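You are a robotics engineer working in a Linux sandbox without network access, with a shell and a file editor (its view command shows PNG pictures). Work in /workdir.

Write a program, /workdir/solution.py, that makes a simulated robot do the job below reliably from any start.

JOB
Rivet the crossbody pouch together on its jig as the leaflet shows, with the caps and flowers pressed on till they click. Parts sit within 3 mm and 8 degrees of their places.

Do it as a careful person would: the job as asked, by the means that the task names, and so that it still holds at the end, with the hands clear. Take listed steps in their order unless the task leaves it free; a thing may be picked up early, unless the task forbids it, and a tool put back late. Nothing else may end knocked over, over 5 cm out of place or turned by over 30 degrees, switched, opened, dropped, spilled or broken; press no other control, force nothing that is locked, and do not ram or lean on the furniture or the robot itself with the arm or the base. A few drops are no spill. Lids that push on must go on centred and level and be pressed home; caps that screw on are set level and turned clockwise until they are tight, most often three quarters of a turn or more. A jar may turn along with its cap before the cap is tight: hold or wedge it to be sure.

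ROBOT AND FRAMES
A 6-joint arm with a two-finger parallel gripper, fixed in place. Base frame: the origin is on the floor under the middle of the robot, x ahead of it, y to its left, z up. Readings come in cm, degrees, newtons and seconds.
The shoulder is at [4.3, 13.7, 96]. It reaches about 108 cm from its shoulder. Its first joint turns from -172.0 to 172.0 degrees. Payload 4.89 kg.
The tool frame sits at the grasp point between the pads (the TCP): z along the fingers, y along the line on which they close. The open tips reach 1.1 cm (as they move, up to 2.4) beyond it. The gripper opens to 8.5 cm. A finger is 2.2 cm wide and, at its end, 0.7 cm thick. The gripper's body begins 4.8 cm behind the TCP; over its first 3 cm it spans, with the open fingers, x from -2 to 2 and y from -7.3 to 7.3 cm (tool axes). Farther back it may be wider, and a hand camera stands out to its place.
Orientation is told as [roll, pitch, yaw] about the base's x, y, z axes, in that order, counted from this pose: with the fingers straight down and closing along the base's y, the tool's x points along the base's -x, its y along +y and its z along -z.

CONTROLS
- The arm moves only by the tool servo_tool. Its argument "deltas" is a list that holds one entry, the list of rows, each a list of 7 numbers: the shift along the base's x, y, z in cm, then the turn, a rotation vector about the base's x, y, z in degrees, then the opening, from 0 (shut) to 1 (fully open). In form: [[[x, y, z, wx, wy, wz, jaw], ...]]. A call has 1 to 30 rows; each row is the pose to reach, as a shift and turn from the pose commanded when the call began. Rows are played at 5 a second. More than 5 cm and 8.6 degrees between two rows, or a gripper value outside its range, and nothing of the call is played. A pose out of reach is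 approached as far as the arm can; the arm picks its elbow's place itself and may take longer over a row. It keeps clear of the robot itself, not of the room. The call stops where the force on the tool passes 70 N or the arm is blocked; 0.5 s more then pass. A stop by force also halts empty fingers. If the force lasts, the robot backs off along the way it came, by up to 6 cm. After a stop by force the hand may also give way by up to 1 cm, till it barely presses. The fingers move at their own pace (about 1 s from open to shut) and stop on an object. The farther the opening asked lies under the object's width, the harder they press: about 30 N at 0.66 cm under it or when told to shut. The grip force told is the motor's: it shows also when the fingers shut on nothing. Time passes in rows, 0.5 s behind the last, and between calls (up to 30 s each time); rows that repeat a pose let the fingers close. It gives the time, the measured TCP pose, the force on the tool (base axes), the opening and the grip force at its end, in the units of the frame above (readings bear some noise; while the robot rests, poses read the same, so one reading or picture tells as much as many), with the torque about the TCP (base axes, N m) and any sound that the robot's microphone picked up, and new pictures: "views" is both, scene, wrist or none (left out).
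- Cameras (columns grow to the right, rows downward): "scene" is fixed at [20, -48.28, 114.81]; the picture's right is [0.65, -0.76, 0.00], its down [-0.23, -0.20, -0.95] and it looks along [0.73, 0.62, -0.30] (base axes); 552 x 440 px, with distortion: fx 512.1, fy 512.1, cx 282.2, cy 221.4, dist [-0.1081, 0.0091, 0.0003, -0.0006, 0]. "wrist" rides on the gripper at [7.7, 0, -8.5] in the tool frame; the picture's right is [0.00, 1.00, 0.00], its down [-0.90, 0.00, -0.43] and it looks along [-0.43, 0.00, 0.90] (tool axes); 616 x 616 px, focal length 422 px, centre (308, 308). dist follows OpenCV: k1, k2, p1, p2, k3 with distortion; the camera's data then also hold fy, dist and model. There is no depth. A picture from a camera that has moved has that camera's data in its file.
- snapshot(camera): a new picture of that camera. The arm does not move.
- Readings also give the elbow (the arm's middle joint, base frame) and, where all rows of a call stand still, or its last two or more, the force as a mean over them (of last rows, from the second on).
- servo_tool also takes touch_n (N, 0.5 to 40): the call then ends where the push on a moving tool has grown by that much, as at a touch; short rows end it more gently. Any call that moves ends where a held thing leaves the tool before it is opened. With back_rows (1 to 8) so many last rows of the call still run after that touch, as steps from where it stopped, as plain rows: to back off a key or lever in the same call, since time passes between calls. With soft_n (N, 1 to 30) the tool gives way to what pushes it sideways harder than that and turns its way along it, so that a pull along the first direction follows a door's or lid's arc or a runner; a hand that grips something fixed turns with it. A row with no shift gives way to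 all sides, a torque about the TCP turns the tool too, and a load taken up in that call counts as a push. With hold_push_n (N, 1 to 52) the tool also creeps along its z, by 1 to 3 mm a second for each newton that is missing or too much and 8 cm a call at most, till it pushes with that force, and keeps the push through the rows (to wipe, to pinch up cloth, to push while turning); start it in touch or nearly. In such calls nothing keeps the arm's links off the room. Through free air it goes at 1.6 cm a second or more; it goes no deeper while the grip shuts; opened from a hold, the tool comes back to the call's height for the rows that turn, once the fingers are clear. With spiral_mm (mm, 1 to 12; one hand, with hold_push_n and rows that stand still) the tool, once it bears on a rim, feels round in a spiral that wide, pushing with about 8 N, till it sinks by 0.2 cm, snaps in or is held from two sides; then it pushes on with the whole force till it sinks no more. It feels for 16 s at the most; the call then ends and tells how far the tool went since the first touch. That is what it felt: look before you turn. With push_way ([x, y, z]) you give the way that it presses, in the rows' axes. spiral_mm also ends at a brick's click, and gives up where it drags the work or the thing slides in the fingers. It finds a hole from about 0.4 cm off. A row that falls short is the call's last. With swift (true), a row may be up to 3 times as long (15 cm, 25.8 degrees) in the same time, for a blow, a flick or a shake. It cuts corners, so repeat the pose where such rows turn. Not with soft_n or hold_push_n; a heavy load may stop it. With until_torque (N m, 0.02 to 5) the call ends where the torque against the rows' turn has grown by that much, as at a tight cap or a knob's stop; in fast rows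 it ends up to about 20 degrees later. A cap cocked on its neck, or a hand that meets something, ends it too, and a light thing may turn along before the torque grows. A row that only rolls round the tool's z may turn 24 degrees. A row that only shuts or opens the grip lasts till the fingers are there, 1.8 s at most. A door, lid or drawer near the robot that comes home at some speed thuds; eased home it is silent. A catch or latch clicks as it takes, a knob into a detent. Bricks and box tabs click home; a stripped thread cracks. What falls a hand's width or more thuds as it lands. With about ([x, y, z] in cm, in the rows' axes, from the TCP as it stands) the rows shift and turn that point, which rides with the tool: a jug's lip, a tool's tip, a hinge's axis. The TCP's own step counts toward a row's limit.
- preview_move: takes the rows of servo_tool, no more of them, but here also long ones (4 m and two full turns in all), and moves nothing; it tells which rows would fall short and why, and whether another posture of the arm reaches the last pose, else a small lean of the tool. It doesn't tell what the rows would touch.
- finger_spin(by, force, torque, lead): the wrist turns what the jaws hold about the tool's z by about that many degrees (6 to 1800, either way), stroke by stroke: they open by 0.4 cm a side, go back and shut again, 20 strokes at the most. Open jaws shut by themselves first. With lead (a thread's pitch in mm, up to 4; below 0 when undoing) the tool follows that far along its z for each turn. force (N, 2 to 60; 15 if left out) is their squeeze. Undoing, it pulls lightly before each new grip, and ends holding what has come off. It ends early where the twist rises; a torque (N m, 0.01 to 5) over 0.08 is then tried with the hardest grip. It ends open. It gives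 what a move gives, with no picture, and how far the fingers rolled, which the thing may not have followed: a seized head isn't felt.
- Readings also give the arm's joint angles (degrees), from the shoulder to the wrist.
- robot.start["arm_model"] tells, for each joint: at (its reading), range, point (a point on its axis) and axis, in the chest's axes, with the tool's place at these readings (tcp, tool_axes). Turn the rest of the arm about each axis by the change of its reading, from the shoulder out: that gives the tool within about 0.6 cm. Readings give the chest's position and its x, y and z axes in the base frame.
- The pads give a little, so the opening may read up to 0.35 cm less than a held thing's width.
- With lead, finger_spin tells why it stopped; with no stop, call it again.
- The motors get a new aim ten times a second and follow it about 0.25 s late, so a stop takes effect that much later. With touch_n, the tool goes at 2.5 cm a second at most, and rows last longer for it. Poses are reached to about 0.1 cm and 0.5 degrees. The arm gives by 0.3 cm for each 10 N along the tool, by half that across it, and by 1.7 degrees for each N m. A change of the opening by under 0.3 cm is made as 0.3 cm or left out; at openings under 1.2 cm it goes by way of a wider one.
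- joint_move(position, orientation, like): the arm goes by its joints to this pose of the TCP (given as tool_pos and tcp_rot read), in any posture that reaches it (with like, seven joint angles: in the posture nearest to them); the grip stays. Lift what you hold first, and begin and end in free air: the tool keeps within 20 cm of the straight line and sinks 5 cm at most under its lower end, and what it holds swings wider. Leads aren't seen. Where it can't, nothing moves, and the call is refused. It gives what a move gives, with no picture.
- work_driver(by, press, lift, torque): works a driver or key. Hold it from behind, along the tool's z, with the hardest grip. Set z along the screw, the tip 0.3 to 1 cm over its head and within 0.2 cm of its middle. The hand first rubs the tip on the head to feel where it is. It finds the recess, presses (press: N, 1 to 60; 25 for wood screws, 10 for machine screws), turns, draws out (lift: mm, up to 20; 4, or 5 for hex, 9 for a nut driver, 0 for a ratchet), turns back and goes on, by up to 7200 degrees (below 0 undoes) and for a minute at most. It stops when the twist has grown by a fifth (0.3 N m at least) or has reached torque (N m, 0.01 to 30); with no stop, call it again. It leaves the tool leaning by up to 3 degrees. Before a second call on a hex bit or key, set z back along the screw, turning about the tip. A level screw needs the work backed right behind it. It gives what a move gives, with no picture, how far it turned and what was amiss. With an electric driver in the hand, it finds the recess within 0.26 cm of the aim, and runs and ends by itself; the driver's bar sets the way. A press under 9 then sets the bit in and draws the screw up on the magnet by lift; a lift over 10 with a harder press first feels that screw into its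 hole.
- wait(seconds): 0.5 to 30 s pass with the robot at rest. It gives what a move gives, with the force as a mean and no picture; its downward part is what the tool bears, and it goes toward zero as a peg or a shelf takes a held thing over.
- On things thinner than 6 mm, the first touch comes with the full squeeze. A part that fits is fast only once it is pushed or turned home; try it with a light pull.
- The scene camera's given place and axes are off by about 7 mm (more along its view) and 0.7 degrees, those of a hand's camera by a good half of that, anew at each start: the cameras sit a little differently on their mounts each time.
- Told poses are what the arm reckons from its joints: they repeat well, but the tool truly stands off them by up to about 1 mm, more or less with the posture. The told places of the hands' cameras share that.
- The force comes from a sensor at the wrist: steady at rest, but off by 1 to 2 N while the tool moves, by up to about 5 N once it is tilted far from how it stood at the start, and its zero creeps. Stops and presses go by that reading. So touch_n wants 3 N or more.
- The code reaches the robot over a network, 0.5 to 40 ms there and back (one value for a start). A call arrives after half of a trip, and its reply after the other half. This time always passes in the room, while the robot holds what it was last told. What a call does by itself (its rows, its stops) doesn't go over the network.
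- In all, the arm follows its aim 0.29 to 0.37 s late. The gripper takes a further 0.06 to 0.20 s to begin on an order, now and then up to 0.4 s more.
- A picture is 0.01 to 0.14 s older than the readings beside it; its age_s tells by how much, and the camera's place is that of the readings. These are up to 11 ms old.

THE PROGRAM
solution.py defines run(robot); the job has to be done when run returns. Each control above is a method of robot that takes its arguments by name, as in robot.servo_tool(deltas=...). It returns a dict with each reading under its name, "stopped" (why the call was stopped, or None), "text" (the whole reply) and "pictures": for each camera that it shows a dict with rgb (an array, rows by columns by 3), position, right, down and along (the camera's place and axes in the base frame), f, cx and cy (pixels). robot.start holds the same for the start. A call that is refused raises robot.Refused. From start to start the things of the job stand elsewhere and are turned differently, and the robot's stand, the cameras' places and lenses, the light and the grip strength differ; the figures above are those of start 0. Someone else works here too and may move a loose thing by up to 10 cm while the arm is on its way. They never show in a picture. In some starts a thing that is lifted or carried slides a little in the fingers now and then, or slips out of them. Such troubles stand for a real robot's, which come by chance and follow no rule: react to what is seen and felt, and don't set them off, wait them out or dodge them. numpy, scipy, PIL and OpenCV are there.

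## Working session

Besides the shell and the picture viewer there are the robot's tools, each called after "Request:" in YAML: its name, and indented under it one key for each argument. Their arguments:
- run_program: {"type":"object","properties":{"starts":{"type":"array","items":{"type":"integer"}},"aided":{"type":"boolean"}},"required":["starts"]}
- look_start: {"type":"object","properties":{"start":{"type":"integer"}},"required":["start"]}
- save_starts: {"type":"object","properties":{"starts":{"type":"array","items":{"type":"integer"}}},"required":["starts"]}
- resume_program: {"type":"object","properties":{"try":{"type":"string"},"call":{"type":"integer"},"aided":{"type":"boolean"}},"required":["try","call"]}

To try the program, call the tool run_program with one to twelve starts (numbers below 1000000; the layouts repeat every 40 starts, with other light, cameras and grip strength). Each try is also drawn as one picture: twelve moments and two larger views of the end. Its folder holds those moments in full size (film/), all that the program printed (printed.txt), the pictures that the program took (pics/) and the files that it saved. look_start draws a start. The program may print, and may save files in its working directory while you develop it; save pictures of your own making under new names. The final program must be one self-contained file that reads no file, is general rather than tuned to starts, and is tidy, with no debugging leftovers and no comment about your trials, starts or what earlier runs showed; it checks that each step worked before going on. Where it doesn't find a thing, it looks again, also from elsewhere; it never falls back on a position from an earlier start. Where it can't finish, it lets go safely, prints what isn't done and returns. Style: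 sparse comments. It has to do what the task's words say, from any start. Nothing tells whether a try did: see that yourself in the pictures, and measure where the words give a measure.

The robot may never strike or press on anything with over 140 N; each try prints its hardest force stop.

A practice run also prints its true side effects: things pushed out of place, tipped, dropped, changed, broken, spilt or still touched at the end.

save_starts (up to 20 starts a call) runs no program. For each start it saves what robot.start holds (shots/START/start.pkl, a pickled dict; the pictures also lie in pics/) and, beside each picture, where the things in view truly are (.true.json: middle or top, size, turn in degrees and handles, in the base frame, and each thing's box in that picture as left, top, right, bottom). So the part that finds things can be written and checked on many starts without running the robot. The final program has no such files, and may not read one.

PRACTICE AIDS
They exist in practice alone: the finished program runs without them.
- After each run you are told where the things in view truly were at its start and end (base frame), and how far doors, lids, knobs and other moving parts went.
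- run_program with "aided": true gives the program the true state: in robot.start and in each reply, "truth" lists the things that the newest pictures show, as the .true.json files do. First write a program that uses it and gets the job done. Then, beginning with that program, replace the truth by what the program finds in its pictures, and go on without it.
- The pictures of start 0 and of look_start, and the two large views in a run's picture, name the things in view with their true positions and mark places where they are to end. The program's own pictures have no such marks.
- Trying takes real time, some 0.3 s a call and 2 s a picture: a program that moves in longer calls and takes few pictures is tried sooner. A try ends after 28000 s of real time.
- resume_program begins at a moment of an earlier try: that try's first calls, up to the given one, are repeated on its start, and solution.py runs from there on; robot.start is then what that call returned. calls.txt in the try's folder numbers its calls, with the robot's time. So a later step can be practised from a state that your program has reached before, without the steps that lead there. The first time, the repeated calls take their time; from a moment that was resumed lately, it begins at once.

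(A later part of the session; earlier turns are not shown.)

```bash
cd /workdir && wc -l src/*.py && cat src/g_job.py
```

```text
   73 src/a_geom.py
  172 src/b_shapes.py
  219 src/c_vision.py
  205 src/d_find.py
  111 src/e_arm.py
  223 src/f_look.py
  425 src/g_job.py
 1428 total
PROBES = np.vstack([np.zeros(3), circle(0.11, 0, n=6)[[3, 0, 2, 5, 4, 1]], circle(0.21, 0, n=10)[[5, 0, 6, 1, 4, 9, 7, 2, 3, 8]]])
AROUND = (0, 30, -30, 60, -60, 90, -90, 120, -120, 150, -150, 180)


class Grip:
    """How the pads take a part: their lowest corner stands low over its foot and back from the
    point. They open to gape and shut on width, or on as little as least."""

    def __init__(self, point, low, back, width, gape, headings=AROUND, least=None):
        self.point, self.low, self.back = np.array([*point, 0.0]), low, back
        self.width, self.gape, self.headings = width, gape, headings
        self.least = least or width - 0.3

    def tool(self, pose, yaw, lean):
        R, side = leaning(yaw, lean), np.sign(lean)
        corner = self.point + UP * self.low - turn([0, 0, yaw]) @ [side * self.back, 0, 0]
        return pose * Pose(corner - R @ [side * PAD_HALF, 0, tip_reach(self.width)], R)

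    def clearance(self, relief, tool):
        return relief.clearance(tool, self.gape, max(self.width, 1.3))


GRIPS = {POST: Grip((0, 0), 0.45, 0.5, 0.48, 2.0), CAP: Grip((0, 0), 0.13, 0.45, 1.18, 2.3),
         TAB: Grip((2.85, 0), 0.28, 0.45, 1.05, 1.45, (90, -90)),
         **{part: Grip((0, 0), 0.12, 0.95, 2.15, 3.8, (0, 60, -60, 120, -120, 180)) for part in STUDS},
         **{part: Grip(part.centre[:2], 0.33, 0.45, 1.58, 3.0) for part in PANELS}}
BY_RING = Grip((3.3, 0), 0.15, 0.45, 2.85, 3.7, (0, 180))
RIGHTING = Grip((0, 0), 0.11, 0.0, 1.18, 2.3)
TURNING_OVER = Grip((0, 0), 0.11, -0.3, 2.15, 3.8)
FELT_FREE, FELT_TOUCH, FELT_SQUEEZE = 3.45, 2.5, 1.6
WAIST = 0.58


def grips_round(found, frame):
    """Grips that enclose a small part however it lies, with their headings and leans."""
    points = frame.inverse()(found.pose(found.part.solid))
    for lean, yaw in itertools.product((LEAN, 1, -LEAN, 8, -8, 30, -30), sorted(range(-180, 180, 15), key=lambda h: abs(wrap(h, 90)))):
        along, across, _ = turn([0, 0, yaw]).T
        ends = points[[np.argmin(points @ across), np.argmax(points @ across)]]
        width, span = round(float((ends[1] - ends[0]) @ across), 1), abs((ends[1] - ends[0]) @ along) / 2
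        for back, play in itertools.product((0.35, 0.7, 1.1, 1.5, 1.85), (1.0, 0.4)):
            pad = 0.11 + (back + span) * np.tan(np.radians(abs(lean)))
            if width < 3.4 and span + 0.2 < back < 2 * PAD_HALF - span - 0.2 and pad < ends[:, 2].min() + 0.1:
                yield Grip(ends.mean(axis=0)[:2], 0.11, back, width, width + play, least=0.3), yaw, lean


class Job(Lookout):
    def __init__(self, robot):
        super().__init__(robot)
        self.lead = np.array([-0.06, 0.0, 0.0])
        self.load = None
        self.unsure = False
        self.barred = []

    def can_pick(self, grip, pick, relief, slack):
        return (all(self.arm.reaches(pick.raised(up), slack) for up in (0, 3)) and grip.clearance(relief, pick) > 0.02
                and not any(np.linalg.norm(pick.t - p.t) < 0.4 and np.linalg.norm(turn_of(pick.R @ p.R.T)) < 9 for p in self.barred))

    def plan(self, found, seat):
        """The tool pose that takes a part so that it can go straight to its seat, leaning no more
        than the reach needs, and the part's pose as it is taken."""
        part, grip, arm = found.part, GRIPS[found.part], self.arm
        if found.pose.slant > (12 if part in PANELS else 3.5):
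            return None
        poses = [found.pose]
        if part in (POST, CAP, *STUDS):
            nearest = seat.yaw + (wrap(found.pose.yaw - seat.yaw, 60) if part in STUDS else 0)
            poses = [Pose(found.pose.t, yaw=nearest + yaw) for yaw in grip.headings]
        yaws = (0, 12, 24, -12, -24, 45, -45) if part in PANELS else (0,)
        relief = self.relief(self.things)
        for slack, lean, yaw in itertools.product((0.9, 0.4, 0.1), np.arange(LEAN, 48, 2.0), yaws):
            place = grip.tool(seat, self.jig.yaw - seat.yaw + yaw, lean)
            for pose in poses if arm.reaches(place.raised(3), slack) and arm.reaches(place, slack) else ():
                pick = pose * seat.inverse() * place
                if self.can_pick(grip, pick, relief, slack):
                    print("plan", part.name, slack, lean, yaw, round(pose.yaw), round(grip.clearance(relief, pick), 2))  #DEV
                    return pick, pose
        return None

    def pinch(self, part, grip, pick, pose):
        """Comes down from above, shuts the fingers and lifts. The part's pose in the tool's frame is kept."""
        arm = self.arm
        self.load = part, grip, pick.inverse() * pose
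        arm.move(pick.raised(1.0), pick, step=0.5, touch_n=6)
        if arm.tool.t[2] > pick.t[2] + 0.15:
            self.barred.append(pick)
            raise Trouble("something is in the fingers' way")
        arm.grip(FELT_SQUEEZE * (part in STUDS and grip.width > 2))
        held = arm.tool.inverse() * pose
        held.t[1] -= held(grip.point)[1]
        self.load = part, grip, held
        print("grip", part.name, arm.opening, arm.reply["grasp_force"], arm.tool.t - pick.t, arm.force, arm.reply["joint angles"][3])  #DEV
        if not grip.least < arm.opening < grip.width + 0.3:
            arm.grip(grip.gape)
            raise Trouble(f"the fingers missed the {part.name}")
        arm.held_width = arm.opening
        arm.move(arm.aim.raised(1.6), step=0.6)
        if part in PANELS and pose.slant > 1.5:
            lifted = arm.aim.raised(min(0.25 * pose.slant, 4))
            arm.move(lifted, lifted.turned(turn([0, 0, pose.yaw]) @ pose.R.T, (lifted * held)(grip.point)), step=1.0)

    def take(self, found, seat):
        """Picks up a part so that it can be seated. Where that can't be done, moves it to a better place."""
        part, grip = found.part, GRIPS[found.part]
        plan = self.plan(found, seat)
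        if not plan or part is BACK and self.over_jig(found):
            self.rescue(found)
            return False
        self.load = part, grip, plan[0].inverse() * plan[1]
        self.travel(plan[0].raised(3.0), opening=grip.gape, look=True)
        close = refit(self.view().without(self.things), found, 0.5)
        log_fit("close", close, found.pose)  #DEV
        plan = seen_well(close) and self.plan(close, seat)
        if not plan:
            raise Trouble(f"the {part.name} is not where it was")
        if np.linalg.norm(turn_of(plan[0].R @ self.arm.aim.R.T)) > 8 or apart(plan[0].t, self.arm.aim.t) > 0.5:
            self.arm.move(plan[0].raised(3.0))
        self.pinch(part, grip, *plan)
        return True

    def over_jig(self, found):
        return found.part in PANELS and abs(self.jig.inverse()(found.place)[1]) < 11.5

    def rescues(self, found):
        """Ways to take a part that lies awkwardly: grip, its frame, tool heading and lean, and the
        turn that stands it up."""
        part, pose = found.part, found.pose
        if pose.slant > 50 and part not in PANELS:
            foot = pose(UP * (0.18 if part is POST else 0.38) if part in (POST, CAP) else part.middle)
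            frame = Pose([*foot[:2], pose(part.solid)[:, 2].min()], yaw=heading(-pose.R[:, 2]))
            for yaw in ((0,) if pose.slant < 150 else AROUND) if part in (POST, CAP) else ():
                if abs(wrap(frame.yaw + yaw - self.jig.yaw)) < 100:
                    yield RIGHTING, frame * Pose(yaw=yaw), 180, -52, min(pose.slant, 97)
            for yaw in (0, 60, -60) if part in STUDS and pose.slant > 150 else ():
                yield TURNING_OVER, Pose(frame.t, yaw=self.jig.yaw + wrap(pose.yaw - self.jig.yaw, 60) + yaw), 180, -60, 108
        else:
            frame = pose if part is TAB or part in PANELS else Pose(found.place - part.middle, yaw=pose.yaw)
            for lean, grip in itertools.product((LEAN, 8, 28, 38, 46), [GRIPS[part]] + [BY_RING] * (part is TAB)):
                for yaw in sorted(grip.headings, key=lambda h: abs(wrap(h + frame.yaw - self.jig.yaw))):
                    if lean <= LEAN or abs(wrap(yaw + frame.yaw - self.jig.yaw)) < 60:
                        yield grip, frame, yaw, lean, 0
        if part not in PANELS:
            yield from ((grip, frame, yaw, lean, 0) for grip, yaw, lean in grips_round(found, frame))

    def rescue(self, found):
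        part, relief = found.part, self.relief(self.things)
        for up, (grip, frame, yaw, lean, flip) in itertools.product((0.0, 0.15, 0.3), self.rescues(found)):
            pick = grip.tool(frame, yaw, lean).raised(up)
            if self.can_pick(grip, pick, relief, 0.1):
                put = self.parking(part, grip, pick.inverse() * frame, flip, found.pose.slant > 50)
                if put:
                    print("RESCUE", part.name, grip.width, up, yaw, lean, flip, "to", self.jig.inverse()(put.t))  #DEV
                    self.load = part, grip, pick.inverse() * frame
                    self.travel(pick.raised(3.0), opening=grip.gape)
                    self.pinch(part, grip, pick, frame)
                    self.park(put)
                    return
        raise Unfinished(f"a {part.name} lies where the fingers cannot take it")

    def parking(self, part, grip, held, flip=0, fallen=False):
        """The tool pose that sets a held part down on a free place in a tray."""
        relief, here = self.relief(self.things), (self.arm.tool * held).t
        corners = part.solid[:, :2]
        margin = 0.3 if part in PANELS else 1.5 if part is TAB else 2.5
        footprint = box(*(np.linspace(a - margin, b + margin, 16) for a, b in zip(corners.min(0), corners.max(0))), (0,))
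        facing = 90 - heading(held.inverse().R[:, 1])
        yaws = (0,) if part in PANELS else (-90, 90, 0, 180) if part is TAB else (
            (-60, 60, -90, 90) if fallen and not flip else [facing + yaw for yaw in AROUND])
        for yaw in yaws:
            options = []
            for tray in self.trays.values() or [self.jig * Pose((-2, -26, -MAT_UNDER_JIG))]:
                rest = tray * Pose(yaw=yaw) * Pose(-part.middle * [1, 1, 0])
                shifts = box(np.arange(-7, 6, 0.4), np.arange(-11, 11.1, 0.8), (0,))
                bumps = np.mean(np.abs(relief(rest(footprint) + (shifts @ tray.R.T)[:, None]) - self.mat_level), axis=1)
                costs = 2000 * bumps + 2 * shifts[:, 0] + np.linalg.norm(rest.t + shifts @ tray.R.T - here, axis=1)
                options.append((costs.min(), rest.shifted(tray.R @ shifts[np.argmin(costs)])))
            rest = min(options, key=lambda option: option[0])[1]
            put = rest.turned(turn(rest.R[:, 1] * flip), rest(UP * WAIST)) * held.inverse()
            put = put.raised(part.radius - WAIST if flip else 0)
            put = put.raised(max(0.0, 0.08 - grip.clearance(relief, put)))
            if self.arm.reaches(put, 0.1) and self.arm.reaches(put.raised(3), 0.1):
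                return put
        return None

    def park(self, put):
        part, grip, held = self.load
        self.travel(put.raised(0.8), hang=grip.low + (1.4 if part in STUDS else 0.4), step=2.5)
        self.arm.move(put.raised(0.03), step=0.25, touch_n=4)
        self.let_go()
        self.look_again(part, (put * held)(part.middle))

    def let_go(self):
        part, grip, _ = self.load
        self.arm.grip(max(FELT_FREE * (part in STUDS), min(grip.width + 0.7, grip.gape)))
        self.arm.move(self.arm.aim.raised(2.5), step=0.8, look=True)

    def in_hand(self, view):
        """Fits the held part, which may have turned between the pads. Returns the fit and the part's pose."""
        part, grip, held = self.load
        expected, axes = view.tool * held, turn([0, 0, heading(view.tool.R[:, 1]) - 90])
        spread = (0.15, 0.1, 0.08, 1, 1, 2) if part in PANELS else (0.15, 0.04, 0.03, 0.5, 1, 4 if part in STUDS else 1)
        options = []
        for yaw in sorted(range(-28, 29, 4), key=abs) if part in PANELS or part in STUDS else (0,):
            twist = Pose(grip.point, yaw=yaw) * Pose(-grip.point)
            if part in STUDS:
                found = fit(view, part.squashed(view.opening / 2.95, yaw), expected, spread, 0.35, axes)
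                options.append((found, found.pose * twist))
            else:
                found = fit(view, part, expected * twist, spread, 0.35, axes)
                options.append((found, found.pose))
            if found.share > 0.9:
                break
        return max(options, key=lambda option: option[0].share + option[0].snug)

    def carry(self, step):
        """Carries the held part over its seat. Returns its pose in the tool's frame and the seat, as seen there."""
        part, grip, held = self.load
        way = [(step.seat * held.inverse()).raised(step.entry + 0.7)]
        u, v, z = self.jig.inverse()(self.arm.aim.t)
        if part not in PANELS and abs(v) > 12:
            way.insert(0, Pose(self.jig([np.clip(u, -1, 9), 9 * np.sign(v), z]), way[0].R))
        self.travel(*way, hang=grip.low, step=2.5, look=True)
        view = self.view()
        found, pose = self.in_hand(view)
        log_fit("hand", found, view.tool * held); print("  twist", wrap(pose.yaw - (view.tool * held).yaw), found.snug)  #DEV
        if max(found.shares[:2]) < 0.5:
            raise Trouble(f"the {part.name} is not held as it should be")
        self.load = part, grip, view.tool.inverse() * pose
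        goal = step.seat * self.load[2].inverse()
        slid = np.linalg.norm(pose(grip.point) - (view.tool * held)(grip.point)) > 0.25 or pose.slant > 4
        turned = np.linalg.norm(turn_of(goal.R @ way[-1].R.T)) > 5
        if slid and part not in PANELS or turned and not (
                self.arm.reaches(goal, 0.1) and self.relief(self.seated).clearance(goal.raised(step.rest), grip.width) > -0.05):
            raise Trouble(f"the {part.name} has slid in the fingers")
        return self.load[2], self.true_seat(view.without([(found.part, found.pose)]), step)

    def true_seat(self, view, step):
        if step.mark:
            spread = (0.15, 0.15, 0.01, 0.02, 0.02, 1 if step.mark is POCKET_FACE else 0.02)
            found = fit(view, step.mark, step.mark_at, spread, 0.25)
            log_fit("mark", found, step.mark_at)  #DEV
            seat = found.pose * step.mark_at.inverse() * step.seat
            if found.share > 0.6 and found.counts[0] > 10 and apart(seat.t, step.seat.t) < 0.3:
                return seat
        return step.seat

    def lower(self, step, held, seat):
        """Lowers the held part onto its seat, feeling about while something is in its way."""
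        arm, part = self.arm, step.part
        rest = step.rest + 0.22 * (part in STUDS)  # a squeezed flower's hole is too narrow to go right down
        depth, blocked_at = max(step.entry - 0.45, rest), 0.0
        for offset in PROBES:
            goal = (seat * held.inverse()).shifted(offset + self.lead * (part is POST or part in STUDS))
            start = goal.raised(step.entry + 0.2)
            arm.move(start, step=0.4)
            arm.settle(start, held(part.holes), 0.07 if part in PANELS else 0.045)
            miss = arm.tool.t - goal.t  #DEV
            arm.move(arm.aim.raised(depth - step.entry - 0.25), step=0.15)
            print("  probe", offset, miss, arm.tool.t - goal.t, turn_of(arm.tool.R @ goal.R.T), arm.force)  #DEV
            height = arm.tool.t[2] - goal.t[2]
            if height < max(depth + 0.12, blocked_at - 0.17):
                if depth > rest:
                    arm.move(arm.aim.raised(rest - depth + 0.05), step=0.2, touch_n=7)
                    print("  laid", arm.tool.t - goal.t, turn_of(arm.tool.R @ goal.R.T), arm.force)  #DEV
                if part is POST and not self.unsure:
                    self.lead = self.lead + 0.3 * offset
                return
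            blocked_at = max(blocked_at, height)
        arm.move(start, step=0.4)
        raise Trouble(f"the {step.name} will not go in")

    def push(self, limit):
        """Pushes down, harder by degrees, until a click is heard or the force passes limit."""
        arm = self.arm
        start, clicks = arm.aim, arm.clicks
        way = turn([0, 0, arm.bearing(start)]) @ [-0.08, 0, -1]  # the arm gives outward under the load
        for depth in (1.1, 1.5, 1.9, 2.4):
            if arm.clicks > clicks or arm.force[2] > limit:
                break
            arm.move(start.shifted(way * depth), step=0.2)
            print("  push", depth, arm.tool.t - start.t, arm.force)  #DEV
        arm.move(start, step=0.4)
        return arm.clicks > clicks

    def press(self, part, pose):
        """Presses a part home with the shut fingertips."""
        arm, top = self.arm, pose([0, 0, part.height])
        for lean in range(0, 40, 6):
            R = leaning(self.jig.yaw, lean)
            goal = Pose(top - R @ [PAD_HALF * (lean > 0), 0, tip_reach(0)], R)
            if arm.reaches(goal.raised(1.0)):
                break
        self.travel(goal.raised(1.0), opening=0.0)
        arm.settle(goal.raised(1.0), np.zeros((1, 3)), 0.08)
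        arm.move(goal, step=0.3)
        print("  tips", lean, arm.tool.t - goal.t, arm.force)  #DEV
        clicked = self.push(27)
        arm.move(arm.aim.raised(2.0), step=0.8)
        return clicked

    def sitting(self, view, part, seat):
        """The pose of a part that is seen to sit on its seat, or None. A flower may be turned on its stud."""
        spread = {POST: (0.2, 0.2, 0.02, 8, 8, 0.1), CAP: (0.2, 0.2, 0.05, 3, 3, 0.1)}.get(part, (0.2, 0.2, 0.1, 2, 2, 4))
        yaws, play, twist = ((0, 20, -20), 0.4, 45) if part in STUDS else ((0,), 0.25, 5.5)
        found = max((fit(view, part, seat * Pose(yaw=yaw), spread, 0.3) for yaw in yaws), key=lambda f: f.snug)
        log_fit("after", found, seat)  #DEV
        off = found.pose.t - seat.t
        sits = (seen_well(found) and np.hypot(*off[:2]) < play and abs(off[2]) < 0.18
                and found.pose.slant < (1.3 if part in PANELS else 6.5) and abs(wrap(found.pose.yaw - seat.yaw)) < twist)
        if not sits: print("BAD", f"v{_n[0]}", part.name, off, found.pose.slant, wrap(found.pose.yaw - seat.yaw), found.shares[:2])  #DEV
        return found.pose if sits else None

    def confirm(self, part, seat, view):
        return self.sitting(view, part, seat) or self.sitting(self.look_at(seat(part.middle), 18 if part in PANELS else 11, slope=40), part, seat)

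    def straighten(self, part, pose, seat):
        """Turns a flower on its stud. Lifted off again, it might take the pouch along."""
        for _ in range(3):
            askew = pose and wrap(pose.yaw - seat.yaw, 60)
            if not askew or abs(askew) < 4:
                break
            print("NOTE straighten", askew)  #DEV
            tool = GRIPS[part].tool(Pose(pose.t, yaw=seat.yaw + askew), 0, LEAN)
            self.travel(tool.raised(1.5), opening=FELT_FREE)
            self.arm.move(tool, step=0.4, touch_n=5)
            self.arm.grip(FELT_TOUCH)
            print("  light grip", self.arm.opening, self.arm.reply["grasp_force"], self.arm.force)  #DEV
            self.arm.move(self.arm.aim.turned(turn([0, 0, -askew]), pose.t))
            self.let_go()
            pose = self.confirm(part, seat, self.view())
        return pose

    def audit(self):
        """Makes sure that the posts and tabs that nothing holds yet are still in place."""
        done = [step.part for step in self.steps if step.done]
        open_steps = [s for s in self.steps if s.done and (s.part is POST and BACK not in done or s.part is TAB and done.count(CAP) < 2)]
        self.unsure = False
        if open_steps:
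            view = self.look_at(np.mean([s.seat.t for s in open_steps], axis=0), 15, slope=36)
            for step in open_steps:
                if not self.confirm(step.part, step.seat, view):
                    step.done = False
                    self.look_again(step.part, step.seat.t)

    def attempt(self, step):
        part = step.part
        found = self.find(part, step.seat.t)
        under = found.place + 0.7 * (found.pose(part.solid) - found.place)
        relief = self.relief([(f.part, f.pose) for f in self.loose if f is not found and f.part in PANELS])
        if not found.examined and np.abs(relief(under) - self.mat_level).max() > 0.05:
            self.examine(family_of(part), found.place)
            return
        self.loose.remove(found)
        if not self.take(found, step.seat):
            return
        held, seat = self.carry(step)
        self.lower(step, held, seat)
        snaps = part is CAP or part in STUDS
        step.done = part is CAP and self.push(17)
        self.let_go()
        pose = step.done or self.confirm(part, seat.raised(step.rest * snaps), self.view())
        if part in STUDS:
            pose = self.straighten(part, pose, seat.raised(step.rest))
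        step.done = bool(step.done or pose and (not snaps or self.press(part, pose)))
        if not step.done:
            self.unsure = True
            self.look_again(part, seat(part.middle))

    def recover(self):
        """Sets down what the fingers hold, or looks for what they have lost."""
        self.unsure = True
        if self.load:
            part, grip, held = self.load
            put = self.arm.held_width and self.parking(part, grip, held)
            if put:
                self.park(put)
            else:
                spot = (self.arm.tool * held)(part.middle)
                self.release()
                self.look_again(part, spot)

    def release(self):
        """Sets a held part down where it is, and lifts the hand clear."""
        if self.arm.held_width:
            self.arm.held_width = None
            self.arm.move(self.arm.aim.raised(-6.0), step=0.4, touch_n=4)
            self.arm.grip(self.load[1].gape)
        self.arm.move(self.arm.aim.raised(3.0), step=1.0)

    def work(self):
        self.locate_jig()
        attempts, trouble = collections.Counter(), False
        while not all(step.done for step in self.steps):
            step = next(step for step in self.steps if not step.done)
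            attempts[step] += 1
            if attempts[step] > 16:
                raise Unfinished(f"the {step.name} would not go into its place")
            if not trouble: log_state(self)  #DEV
            try:
                if trouble:
                    self.recover()
                trouble, self.load = False, None
                if self.unsure and not any(self.over_jig(f) for f in self.loose):
                    self.audit()
                else:
                    self.attempt(step)
                    self.unsure |= step.done and step in (self.steps[5], self.steps[10])
            except Trouble as reason:
                print("TROUBLE", step.name, reason, f"v{_n[0]}", self.jig.inverse()(self.arm.tool.t), self.arm.opening)  #DEV
                trouble = True
        self.look_at(self.jig([8, 0, 0]), 17)


def run(robot):
    job = Job(robot) if 'RESUME' not in globals() else resume_job(robot)
    try:
        job.work()
    except Exception as reason:
        import traceback; print("NO", traceback.format_exc()[-700:]) if not isinstance(reason, Unfinished) else 0  #DEV
        left = [step.name for step in job.steps if not step.done] if job.steps else ["the whole job"]
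        print(f"Not done: {', '.join(left) or 'the last look'} ({reason}).")
        with contextlib.suppress(robot.Refused):
            job.release()
    else:
        print("Done: the pouch is riveted together.")
```

```bash
cd /workdir && cat runs/032_start82/log.txt | cut -c1-220 | head -250
```

```text
calib 27 [-0.2   0.11  0.59  0.11  0.07  0.19 75.35 11.47 76.4  -0.03] 0.007342098749088651 [1. 1. 1.]
== step 0 call 6 t 20.3
note v8 [('spo', 5.7, -35.2), ('pfl', 11.3, -17.0), ('yfl', 11.0, -23.0), ('sta', -5.2, -37.6), ('sta', -4.8, -30.7), ('rpo', -5.4, -23.7), ('rpo', -5.2, -19.5), ('rpo', -4.9, -15.3), ('rpo', -1.2, -23.9), ('rpo', -1.0, 
plan rivet post 0.9 18.0 0 0 0.26
close v9 rivet post [74.55 -4.02 75.52] d [-0.04  0.02  0.  ] [-0. -0.  0.] [1.] [90]
plan rivet post 0.9 18.0 0 0 0.26
grip rivet post 0.49 39.7 [0.05 0.04 0.  ] [0.71 0.99 0.16] 104.5
hand v10 rivet post [88.83 15.87 77.05] d [-0.02  0.   -0.  ] [ 0.01 -0.16  0.01] [0.87] [39]
  twist 0.01079333150732964 0.7950932314685004
mark v10 socket ring [88.86 15.86 76.4 ] d [ 0.01 -0.01 -0.  ] [0. 0. 0.] [1. 1.] [66 52]
  probe [0. 0. 0.] [0.   0.02 0.48] [0.01 0.03 0.07] [ 0.11 -0.16  0.04] [0.2 1.6 2.8]
after v11 rivet post [88.95 15.87 76.09] d [ 0.09  0.01 -0.  ] [-0.01 -0.47 -0.  ] [1.] [91]
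== step 1 call 16 t 42.8
plan rivet post 0.9 18.0 0 0 0.44
close v12 rivet post [74.3  -8.24 75.52] d [-0.06 -0.    0.  ] [-0. -0. -0.] [1.] [90]
plan rivet post 0.9 18.0 0 0 0.44
grip rivet post 0.49 39.9 [ 0.01 -0.03 -0.01] [0.34 1.21 0.46] 104.2
hand v13 rivet post [88.79  7.1  77.09] d [-0.03  0.01 -0.  ] [-0.01 -0.04 -0.  ] [0.86] [36]
  twist -0.003935697892529788 0.7704470448108625
mark v13 socket ring [88.84  7.05 76.4 ] d [-0.01 -0.02 -0.  ] [ 0.  0. -0.] [1. 1.] [66 53]
  probe [0. 0. 0.] [0.02 0.01 0.5 ] [0.02 0.01 0.06] [ 0.18 -0.14 -0.04] [0.7 1.4 1.9]
after v14 rivet post [88.91  7.07 76.09] d [ 0.07  0.02 -0.  ] [-0.37 -0.64  0.  ] [1.] [91]
== step 2 call 26 t 62.8
plan rivet post 0.9 18.0 0 0 0.26
close v15 rivet post [70.37 -3.79 75.52] d [-0.02  0.02  0.  ] [-0. -0.  0.] [1.] [90]
plan rivet post 0.9 18.0 0 0 0.26
grip rivet post 0.49 39.9 [ 0.04 -0.04 -0.01] [1.05 0.61 0.01] 111.9
hand v16 rivet post [84.76 15.91 77.12] d [-0.04  0.   -0.  ] [ 0.04 -0.01  0.  ] [0.92] [39]
  twist 0.003987333364193546 0.8284179742786083
mark v16 socket ring [84.84 15.86 76.4 ] d [-0.01 -0.01 -0.  ] [0. 0. 0.] [1. 1.] [65 52]
  probe [0. 0. 0.] [-0.02  0.03  0.43] [-0.01  0.04  0.09] [ 0.04 -0.01  0.  ] [-0.1  1.1  3.5]
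after v17 rivet post [84.89 15.87 76.09] d [ 0.03  0.02 -0.  ] [-0.16 -1.36 -0.  ] [1.] [91]
== step 3 call 35 t 80.9
plan rivet post 0.9 18.0 0 0 0.44
close v18 rivet post [70.12 -7.97 75.52] d [-0.04  0.03  0.  ] [-0. -0. -0.] [1.] [89]
plan rivet post 0.9 18.0 0 0 0.44
grip rivet post 0.49 40.2 [ 0.03  0.   -0.02] [0.34 1.3  0.19] 111.9
   ! 91.6 ['stopped in row 7: the held thing left the tool; the commanded pose is now the measured one'] [ 0.5  1.7 -0.2]
TROUBLE post 4 the part left the fingers v18 [-0.74 -8.96  5.4 ] 0.0
note v19 [('rpo', -3.3, -14.8)] odd []
EXAMINED v22 rivet post [ -3.3  -14.83  -0.08] [('rivet post', array([ -3.32, -14.85,  -0.88]), 0, 0, 2.73)]
after v23 rivet post [88.94 15.89 76.1 ] d [ 0.08  0.02 -0.  ] [ 0.08 -0.77 -0.  ] [1.] [67]
after v23 rivet post [88.93  7.04 76.1 ] d [ 0.07 -0.01 -0.  ] [-1.2  -0.88 -0.  ] [1.] [68]
after v23 rivet post [84.89 15.91 76.1 ] d [ 0.01  0.04 -0.  ] [ 0.05 -1.92  0.  ] [1.] [73]
== step 3 call 46 t 110.1
plan rivet post 0.9 18.0 0 0 0.15
close v24 rivet post [72.02 -3.36 75.51] d [0.   0.02 0.  ] [-0. -0.  0.] [1.] [90]
plan rivet post 0.9 18.0 0 0 0.15
grip rivet post 0.49 39.6 [ 0.02  0.01 -0.03] [1.04 0.86 0.3 ] 109.0
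hand v25 rivet post [84.73  7.07 77.11] d [-0.07 -0.    0.  ] [0.03 0.09 0.01] [0.95] [37]
  twist 0.007410320298504303 0.8561530372758807
mark v25 socket ring [84.84  7.05 76.4 ] d [-0.   -0.02 -0.  ] [0. 0. 0.] [1. 1.] [65 52]
  probe [0. 0. 0.] [-0.    0.04  0.49] [0.01 0.01 0.06] [ 0.12 -0.01  0.04] [1.1 1.3 1.8]
after v26 rivet post [84.92  7.07 76.09] d [ 0.06  0.02 -0.  ] [-0.42 -0.91  0.  ] [1.] [92]
== step 4 call 58 t 133.1
plan rivet post 0.9 18.0 0 0 0.44
close v27 rivet post [ 74.07 -12.43  75.52] d [-0.05 -0.    0.  ] [ 0. -0. -0.] [1.] [90]
plan rivet post 0.9 18.0 0 0 0.44
grip rivet post 0.49 39.5 [ 0.03 -0.01 -0.04] [0.36 1.23 0.64] 103.5
hand v28 rivet post [75.35 15.87 77.14] d [-0.01  0.   -0.  ] [-0.   -0.04 -0.  ] [1.] [36]
  twist -0.0029879496595981436 0.928644340253054
mark v28 socket ring [75.36 15.87 76.4 ] d [ 0.01 -0.01 -0.  ] [0. 0. 0.] [1. 1.] [67 55]
  probe [0. 0. 0.] [ 0.03 -0.02  0.42] [ 0.01 -0.02  0.05] [-0.   -0.04 -0.  ] [-0.3  1.4  3. ]
after v29 rivet post [75.46 15.86 76.09] d [ 0.1  -0.01 -0.  ] [ 0.34 -0.32 -0.  ] [1.] [92]
== step 5 call 67 t 151.2
plan rivet post 0.9 18.0 0 0 0.44
close v30 rivet post [ 69.9  -12.2   75.52] d [-0.03 -0.01  0.  ] [ 0. -0.  0.] [1.] [89]
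plan rivet post 0.9 18.0 0 0 0.44
grip rivet post 0.49 40.0 [-0.02  0.07 -0.07] [0.99 1.2  0.39] 111.0
hand v31 rivet post [75.27  7.1  77.04] d [-0.06 -0.   -0.01] [ 0.01 -0.15  0.02] [1.] [35]
  twist 0.019246210517252393 0.9430370683746297
mark v31 socket ring [75.35  7.06 76.4 ] d [ 0.01 -0.01 -0.  ] [ 0. -0.  0.] [1. 1.] [64 51]
  probe [0. 0. 0.] [-0.01 -0.02  0.53] [ 0.01 -0.01  0.06] [ 0.01 -0.15  0.02] [0.7 1.3 2.4]
after v32 rivet post [75.42  7.03 76.09] d [ 0.06 -0.03 -0.  ] [ 0.33 -0.58  0.  ] [1.] [91]
== step 6 call 77 t 170.9
after v33 rivet post [88.94 15.87 76.1 ] d [ 0.09 -0.   -0.  ] [ 0.16  0.08 -0.  ] [1.] [62]
after v33 rivet post [88.92  7.04 76.1 ] d [ 0.08 -0.03 -0.  ] [-0.16  0.25 -0.  ] [1.] [63]
after v33 rivet post [84.89 15.88 76.1 ] d [ 0.02  0.01 -0.  ] [ 0.   -1.44 -0.  ] [1.] [67]
after v33 rivet post [84.9   7.03 76.1 ] d [ 0.05 -0.03 -0.  ] [-0.52 -0.63  0.  ] [1.] [67]
after v33 rivet post [75.39 15.85 76.1 ] d [ 0.03 -0.05 -0.  ] [ 1.77 -0.83 -0.  ] [1.] [87]
after v33 rivet post [75.39  7.01 76.1 ] d [ 0.03 -0.05 -0.  ] [-1.16 -1.02  0.  ] [0.99] [88]
== step 6 call 78 t 173.8
note v34 [('bpa', 2.1, 35.2), ('tpo', 2.6, 21.2)] odd []
plan back panel 0.9 18.0 0 1 0.33
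close v35 back panel [69.33 46.43 75.47] d [-0.02 -0.05 -0.04] [0.09 0.04 0.02] [0.98 0.99 0.71] [145 144 109]
plan back panel 0.9 18.0 0 1 0.28
grip back panel 1.58 42.8 [ 0.   -0.04  0.03] [0.93 0.83 0.71] 46.3
hand v36 back panel [75.37 11.58 78.4 ] d [-0.   -0.02  0.01] [ 0.09 -0.12 -0.27] [0.97 1.   0.49] [141  40  74]
  twist -0.2668076729986808 0.6719268768551832
  probe [0. 0. 0.] [-0.04 -0.01  1.56] [-0.04 -0.01  0.85] [-0.33  0.15 -0.3 ] [0.4 0.5 0.1]
  laid [ 0.02 -0.01  0.02] [-0.14  0.15 -0.34] [0.9 0.7 1.7]
after v37 back panel [75.36 11.54 76.31] d [ 0.01  0.01 -0.07] [ 0.07 -0.05 -0.19] [0.97 0.85 0.93] [147 143 112]
== step 7 call 91 t 202.1
plan tall pocket 0.9 18.0 0 1 0.31
close v38 tall pocket [71.18 32.5  75.46] d [ 0.   -0.03 -0.03] [ 0.02  0.06 -0.02] [1.   1.   0.89] [236 246 110]
plan tall pocket 0.9 18.0 0 1 0.28
grip tall pocket 1.58 42.7 [0.06 0.02 0.02] [0.38 0.89 0.48] 71.8
hand v39 tall pocket [75.36 11.42 78.5 ] d [ 0.02 -0.01  0.02] [ 0.08 -0.16  0.05] [1.   0.99 0.6 ] [213 198  75]
  twist 0.04744098929717211 0.8301106615757519
  probe [0. 0. 0.] [ 0.03 -0.04  1.33] [ 0.01 -0.02  0.63] [0.02 0.11 0.  ] [0.1 0.4 0.8]
  laid [ 0.04 -0.03 -0.01] [0.11 0.01 0.03] [0.1 1.3 1.2]
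after v40 tall pocket [75.38 11.46 76.62] d [ 0.03 -0.01  0.01] [-0.   -0.08  0.03] [1.   0.93 1.  ] [236 233 113]
== step 8 call 101 t 222.1
plan short pocket 0.9 18.0 0 -3 0.26
close v41 short pocket [ 76.2  -23.46  75.4 ] d [-0.07  0.01 -0.04] [ 0.08 -0.12  0.03] [1.   1.   0.65] [310 312 110]
plan short pocket 0.9 18.0 0 -3 0.22
grip short pocket 1.58 42.6 [-0.03 -0.05  0.08] [0.3  0.68 1.16] 77.6
hand v42 short pocket [77.01  6.67 78.  ] d [ 0.    0.01 -0.21] [-1.94 -2.8  36.41] [0.17 0.13 0.52] [362 275  79]
  twist 36.46304700420637 0.12460015831306417
TROUBLE short pocket the short pocket is not held as it should be v42 [7.96 0.02 5.13] 1.58
   ! 241.5 ['stopped in row 5: the force on the tool changed by as much as was asked; the commanded pose now lies on the ro'] [0.9 0.9 0.8]
note v43 [('spo', 0.1, 18.3)] odd [('back panel', 4.8, 0.9), ('back panel', 4.9, 0.9), ('back panel', 4.9, 0.8), ('rivet post', 1.6, 11.0)]
EXAMINED v46 back panel [ 0.11 18.34 -0.27] [('short pocket', array([-3.57, 15.15, -0.18]), 4, 41, 2.65)]
EXAMINED v49 rivet post [ 1.61 10.96 -0.88] []
== step 8 call 117 t 269.7
plan short pocket 0.9 18.0 0 41 0.63
close v50 short pocket [71.82 26.64 76.11] d [ 0.03  0.01 -0.09] [0.17 0.05 0.01] [1.   1.   0.69] [461 316 108]
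plan short pocket 0.9 18.0 0 41 0.54
grip short pocket 1.58 42.6 [-0.01  0.04  0.04] [-0.19  1.84  0.58] 82.9
hand v51 short pocket [75.34 11.39 78.46] d [-0.01 -0.02  0.02] [0.16 0.08 0.08] [1.   0.97 0.59] [418 244  74]
  twist 0.07883314947952158 0.7444390955585211
  probe [0. 0. 0.] [-0.   -0.02  1.11] [ 0.01 -0.04  0.44] [ 0.17  0.03 -0.17] [0.  1.8 0. ]
  laid [ 0.01 -0.01  0.02] [ 0.17  0.03 -0.17] [0.6 0.5 0.4]
after v52 short pocket [75.37 11.5  76.84] d [ 0.02 -0.   -0.03] [ 0.14  0.05 -0.22] [1.   0.96 0.93] [458 302 112]
== step 9 call 128 t 292.4
plan strap tab 0.9 18.0 0 -93 0.28
close v53 strap tab [ 70.31 -17.06  75.52] d [-0.68  0.12  0.  ] [-0.   -0.   -9.61] [0.29 0.   0.19] [184 125  31]
TROUBLE left tab the strap tab is not where it was v53 [ -4.7  -31.45   4.99] 1.45
note v54 [('yfl', 10.8, -20.8), ('sta', -5.4, -35.5), ('sta', -5.0, -28.5), ('rca', 3.3, -13.5), ('rca', 7.0, -22.2)] odd [('rivet post', 2.7, -18.1)]
EXAMINED v57 rivet post [ -4.97 -28.48  -0.58] [('strap tab', array([ -4.83, -26.4 ,  -0.9 ]), 0, -93, 2.8)]
EXAMINED v60 rivet post [ -5.37 -35.45  -0.58] [('strap tab', array([ -5.26, -33.39,  -0.89]), 0, -93, 2.57)]
== step 9 call 137 t 329.1
plan strap tab 0.9 18.0 0 -93 0.26
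close v61 strap tab [ 70.46 -14.92  75.5 ] d [-0.05  0.01  0.  ] [ 0.   -0.   -0.14] [0.83 0.96 0.94] [192 131  31]
plan strap tab 0.9 18.0 0 -93 0.26
grip strap tab 1.09 43.0 [0.03 0.02 0.02] [-0.07  0.76  0.9 ] 76.9
hand v62 strap tab [88.88 15.81 78.45] d [ 0.02 -0.04 -0.01] [-0.02 -0.29  0.39] [0.49 0.82 0.59] [164  80  34]
  twist 0.3915011622449356 0.5006710082821199
mark v62 post's tip [88.84 15.82 76.1 ] d [-0.01 -0.05  0.  ] [-0.  0.  0.] [1.] [6]
  probe [0. 0. 0.] [-0.    0.04  1.08] [0.02 0.04 0.4 ] [-0.02 -0.19 -0.03] [0.2 1.1 0.2]
  laid [0.01 0.06 0.11] [-0.02 -0.19 -0.03] [ 0.5  1.3 -0.2]
after v63 strap tab [88.84 15.94 76.92] d [-0.02  0.07  0.06] [-0.03 -0.13  0.24] [0.42 0.99 0.03] [194 132  32]
== step 10 call 149 t 360.0
plan strap tab 0.9 18.0 0 -93 0.27
close v64 strap tab [ 70.06 -21.96  75.51] d [-0.02 -0.04 -0.  ] [-0.    0.   -0.14] [0.84 0.98 0.91] [190 132  33]
plan strap tab 0.9 18.0 0 -93 0.27
grip strap tab 1.12 42.5 [-0.03  0.    0.  ] [-0.62  0.59  1.47] 103.9
hand v65 strap tab [88.9   7.09 78.44] d [ 0.03  0.02 -0.  ] [ 0.23 -0.11 -0.98] [0.51 0.83 0.68] [170  75  34]
  twist -0.9750889533915199 0.48009070217462546
mark v65 post's tip [88.85  7.07 76.1 ] d [ 0. -0. -0.] [ 0.  0. -0.] [1.] [5]
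  probe [0. 0. 0.] [-0.01 -0.    1.09] [-0.03  0.02  0.38] [-0.07  0.29  0.01] [ 0.5  0.3 -0.1]
  laid [0.   0.02 0.11] [ 0.03  0.19 -0.06] [0.5 0.5 2.3]
after v66 strap tab [88.84  7.03 76.94] d [-0.03 -0.04  0.07] [ 0.3   0.07 -0.73] [0.53 0.96 0.09] [196 136  33]
== step 11 call 159 t 381.9
after v67 strap tab [88.88 15.98 76.86] d [0.   0.11 0.02] [ 0.33 -0.4   0.57] [0.55 0.9  0.04] [152 105  27]
after v67 strap tab [88.88  7.   76.83] d [-0.01 -0.07 -0.01] [-0.38  0.08 -1.31] [0.61 0.87 0.08] [150 105  26]
== step 11 call 160 t 384.8
EXAMINED v70 rivet post [  3.27 -13.45  -0.43] [('rivet cap', array([  3.29, -13.44,  -0.89]), 0, 0, 2.71)]
== step 11 call 163 t 394.5
Not done: cap 1, cap 2, cap 3, cap 4, cap 5, cap 6, yellow flower, pink flower (a rivet cap lies where the fingers cannot take it).
```

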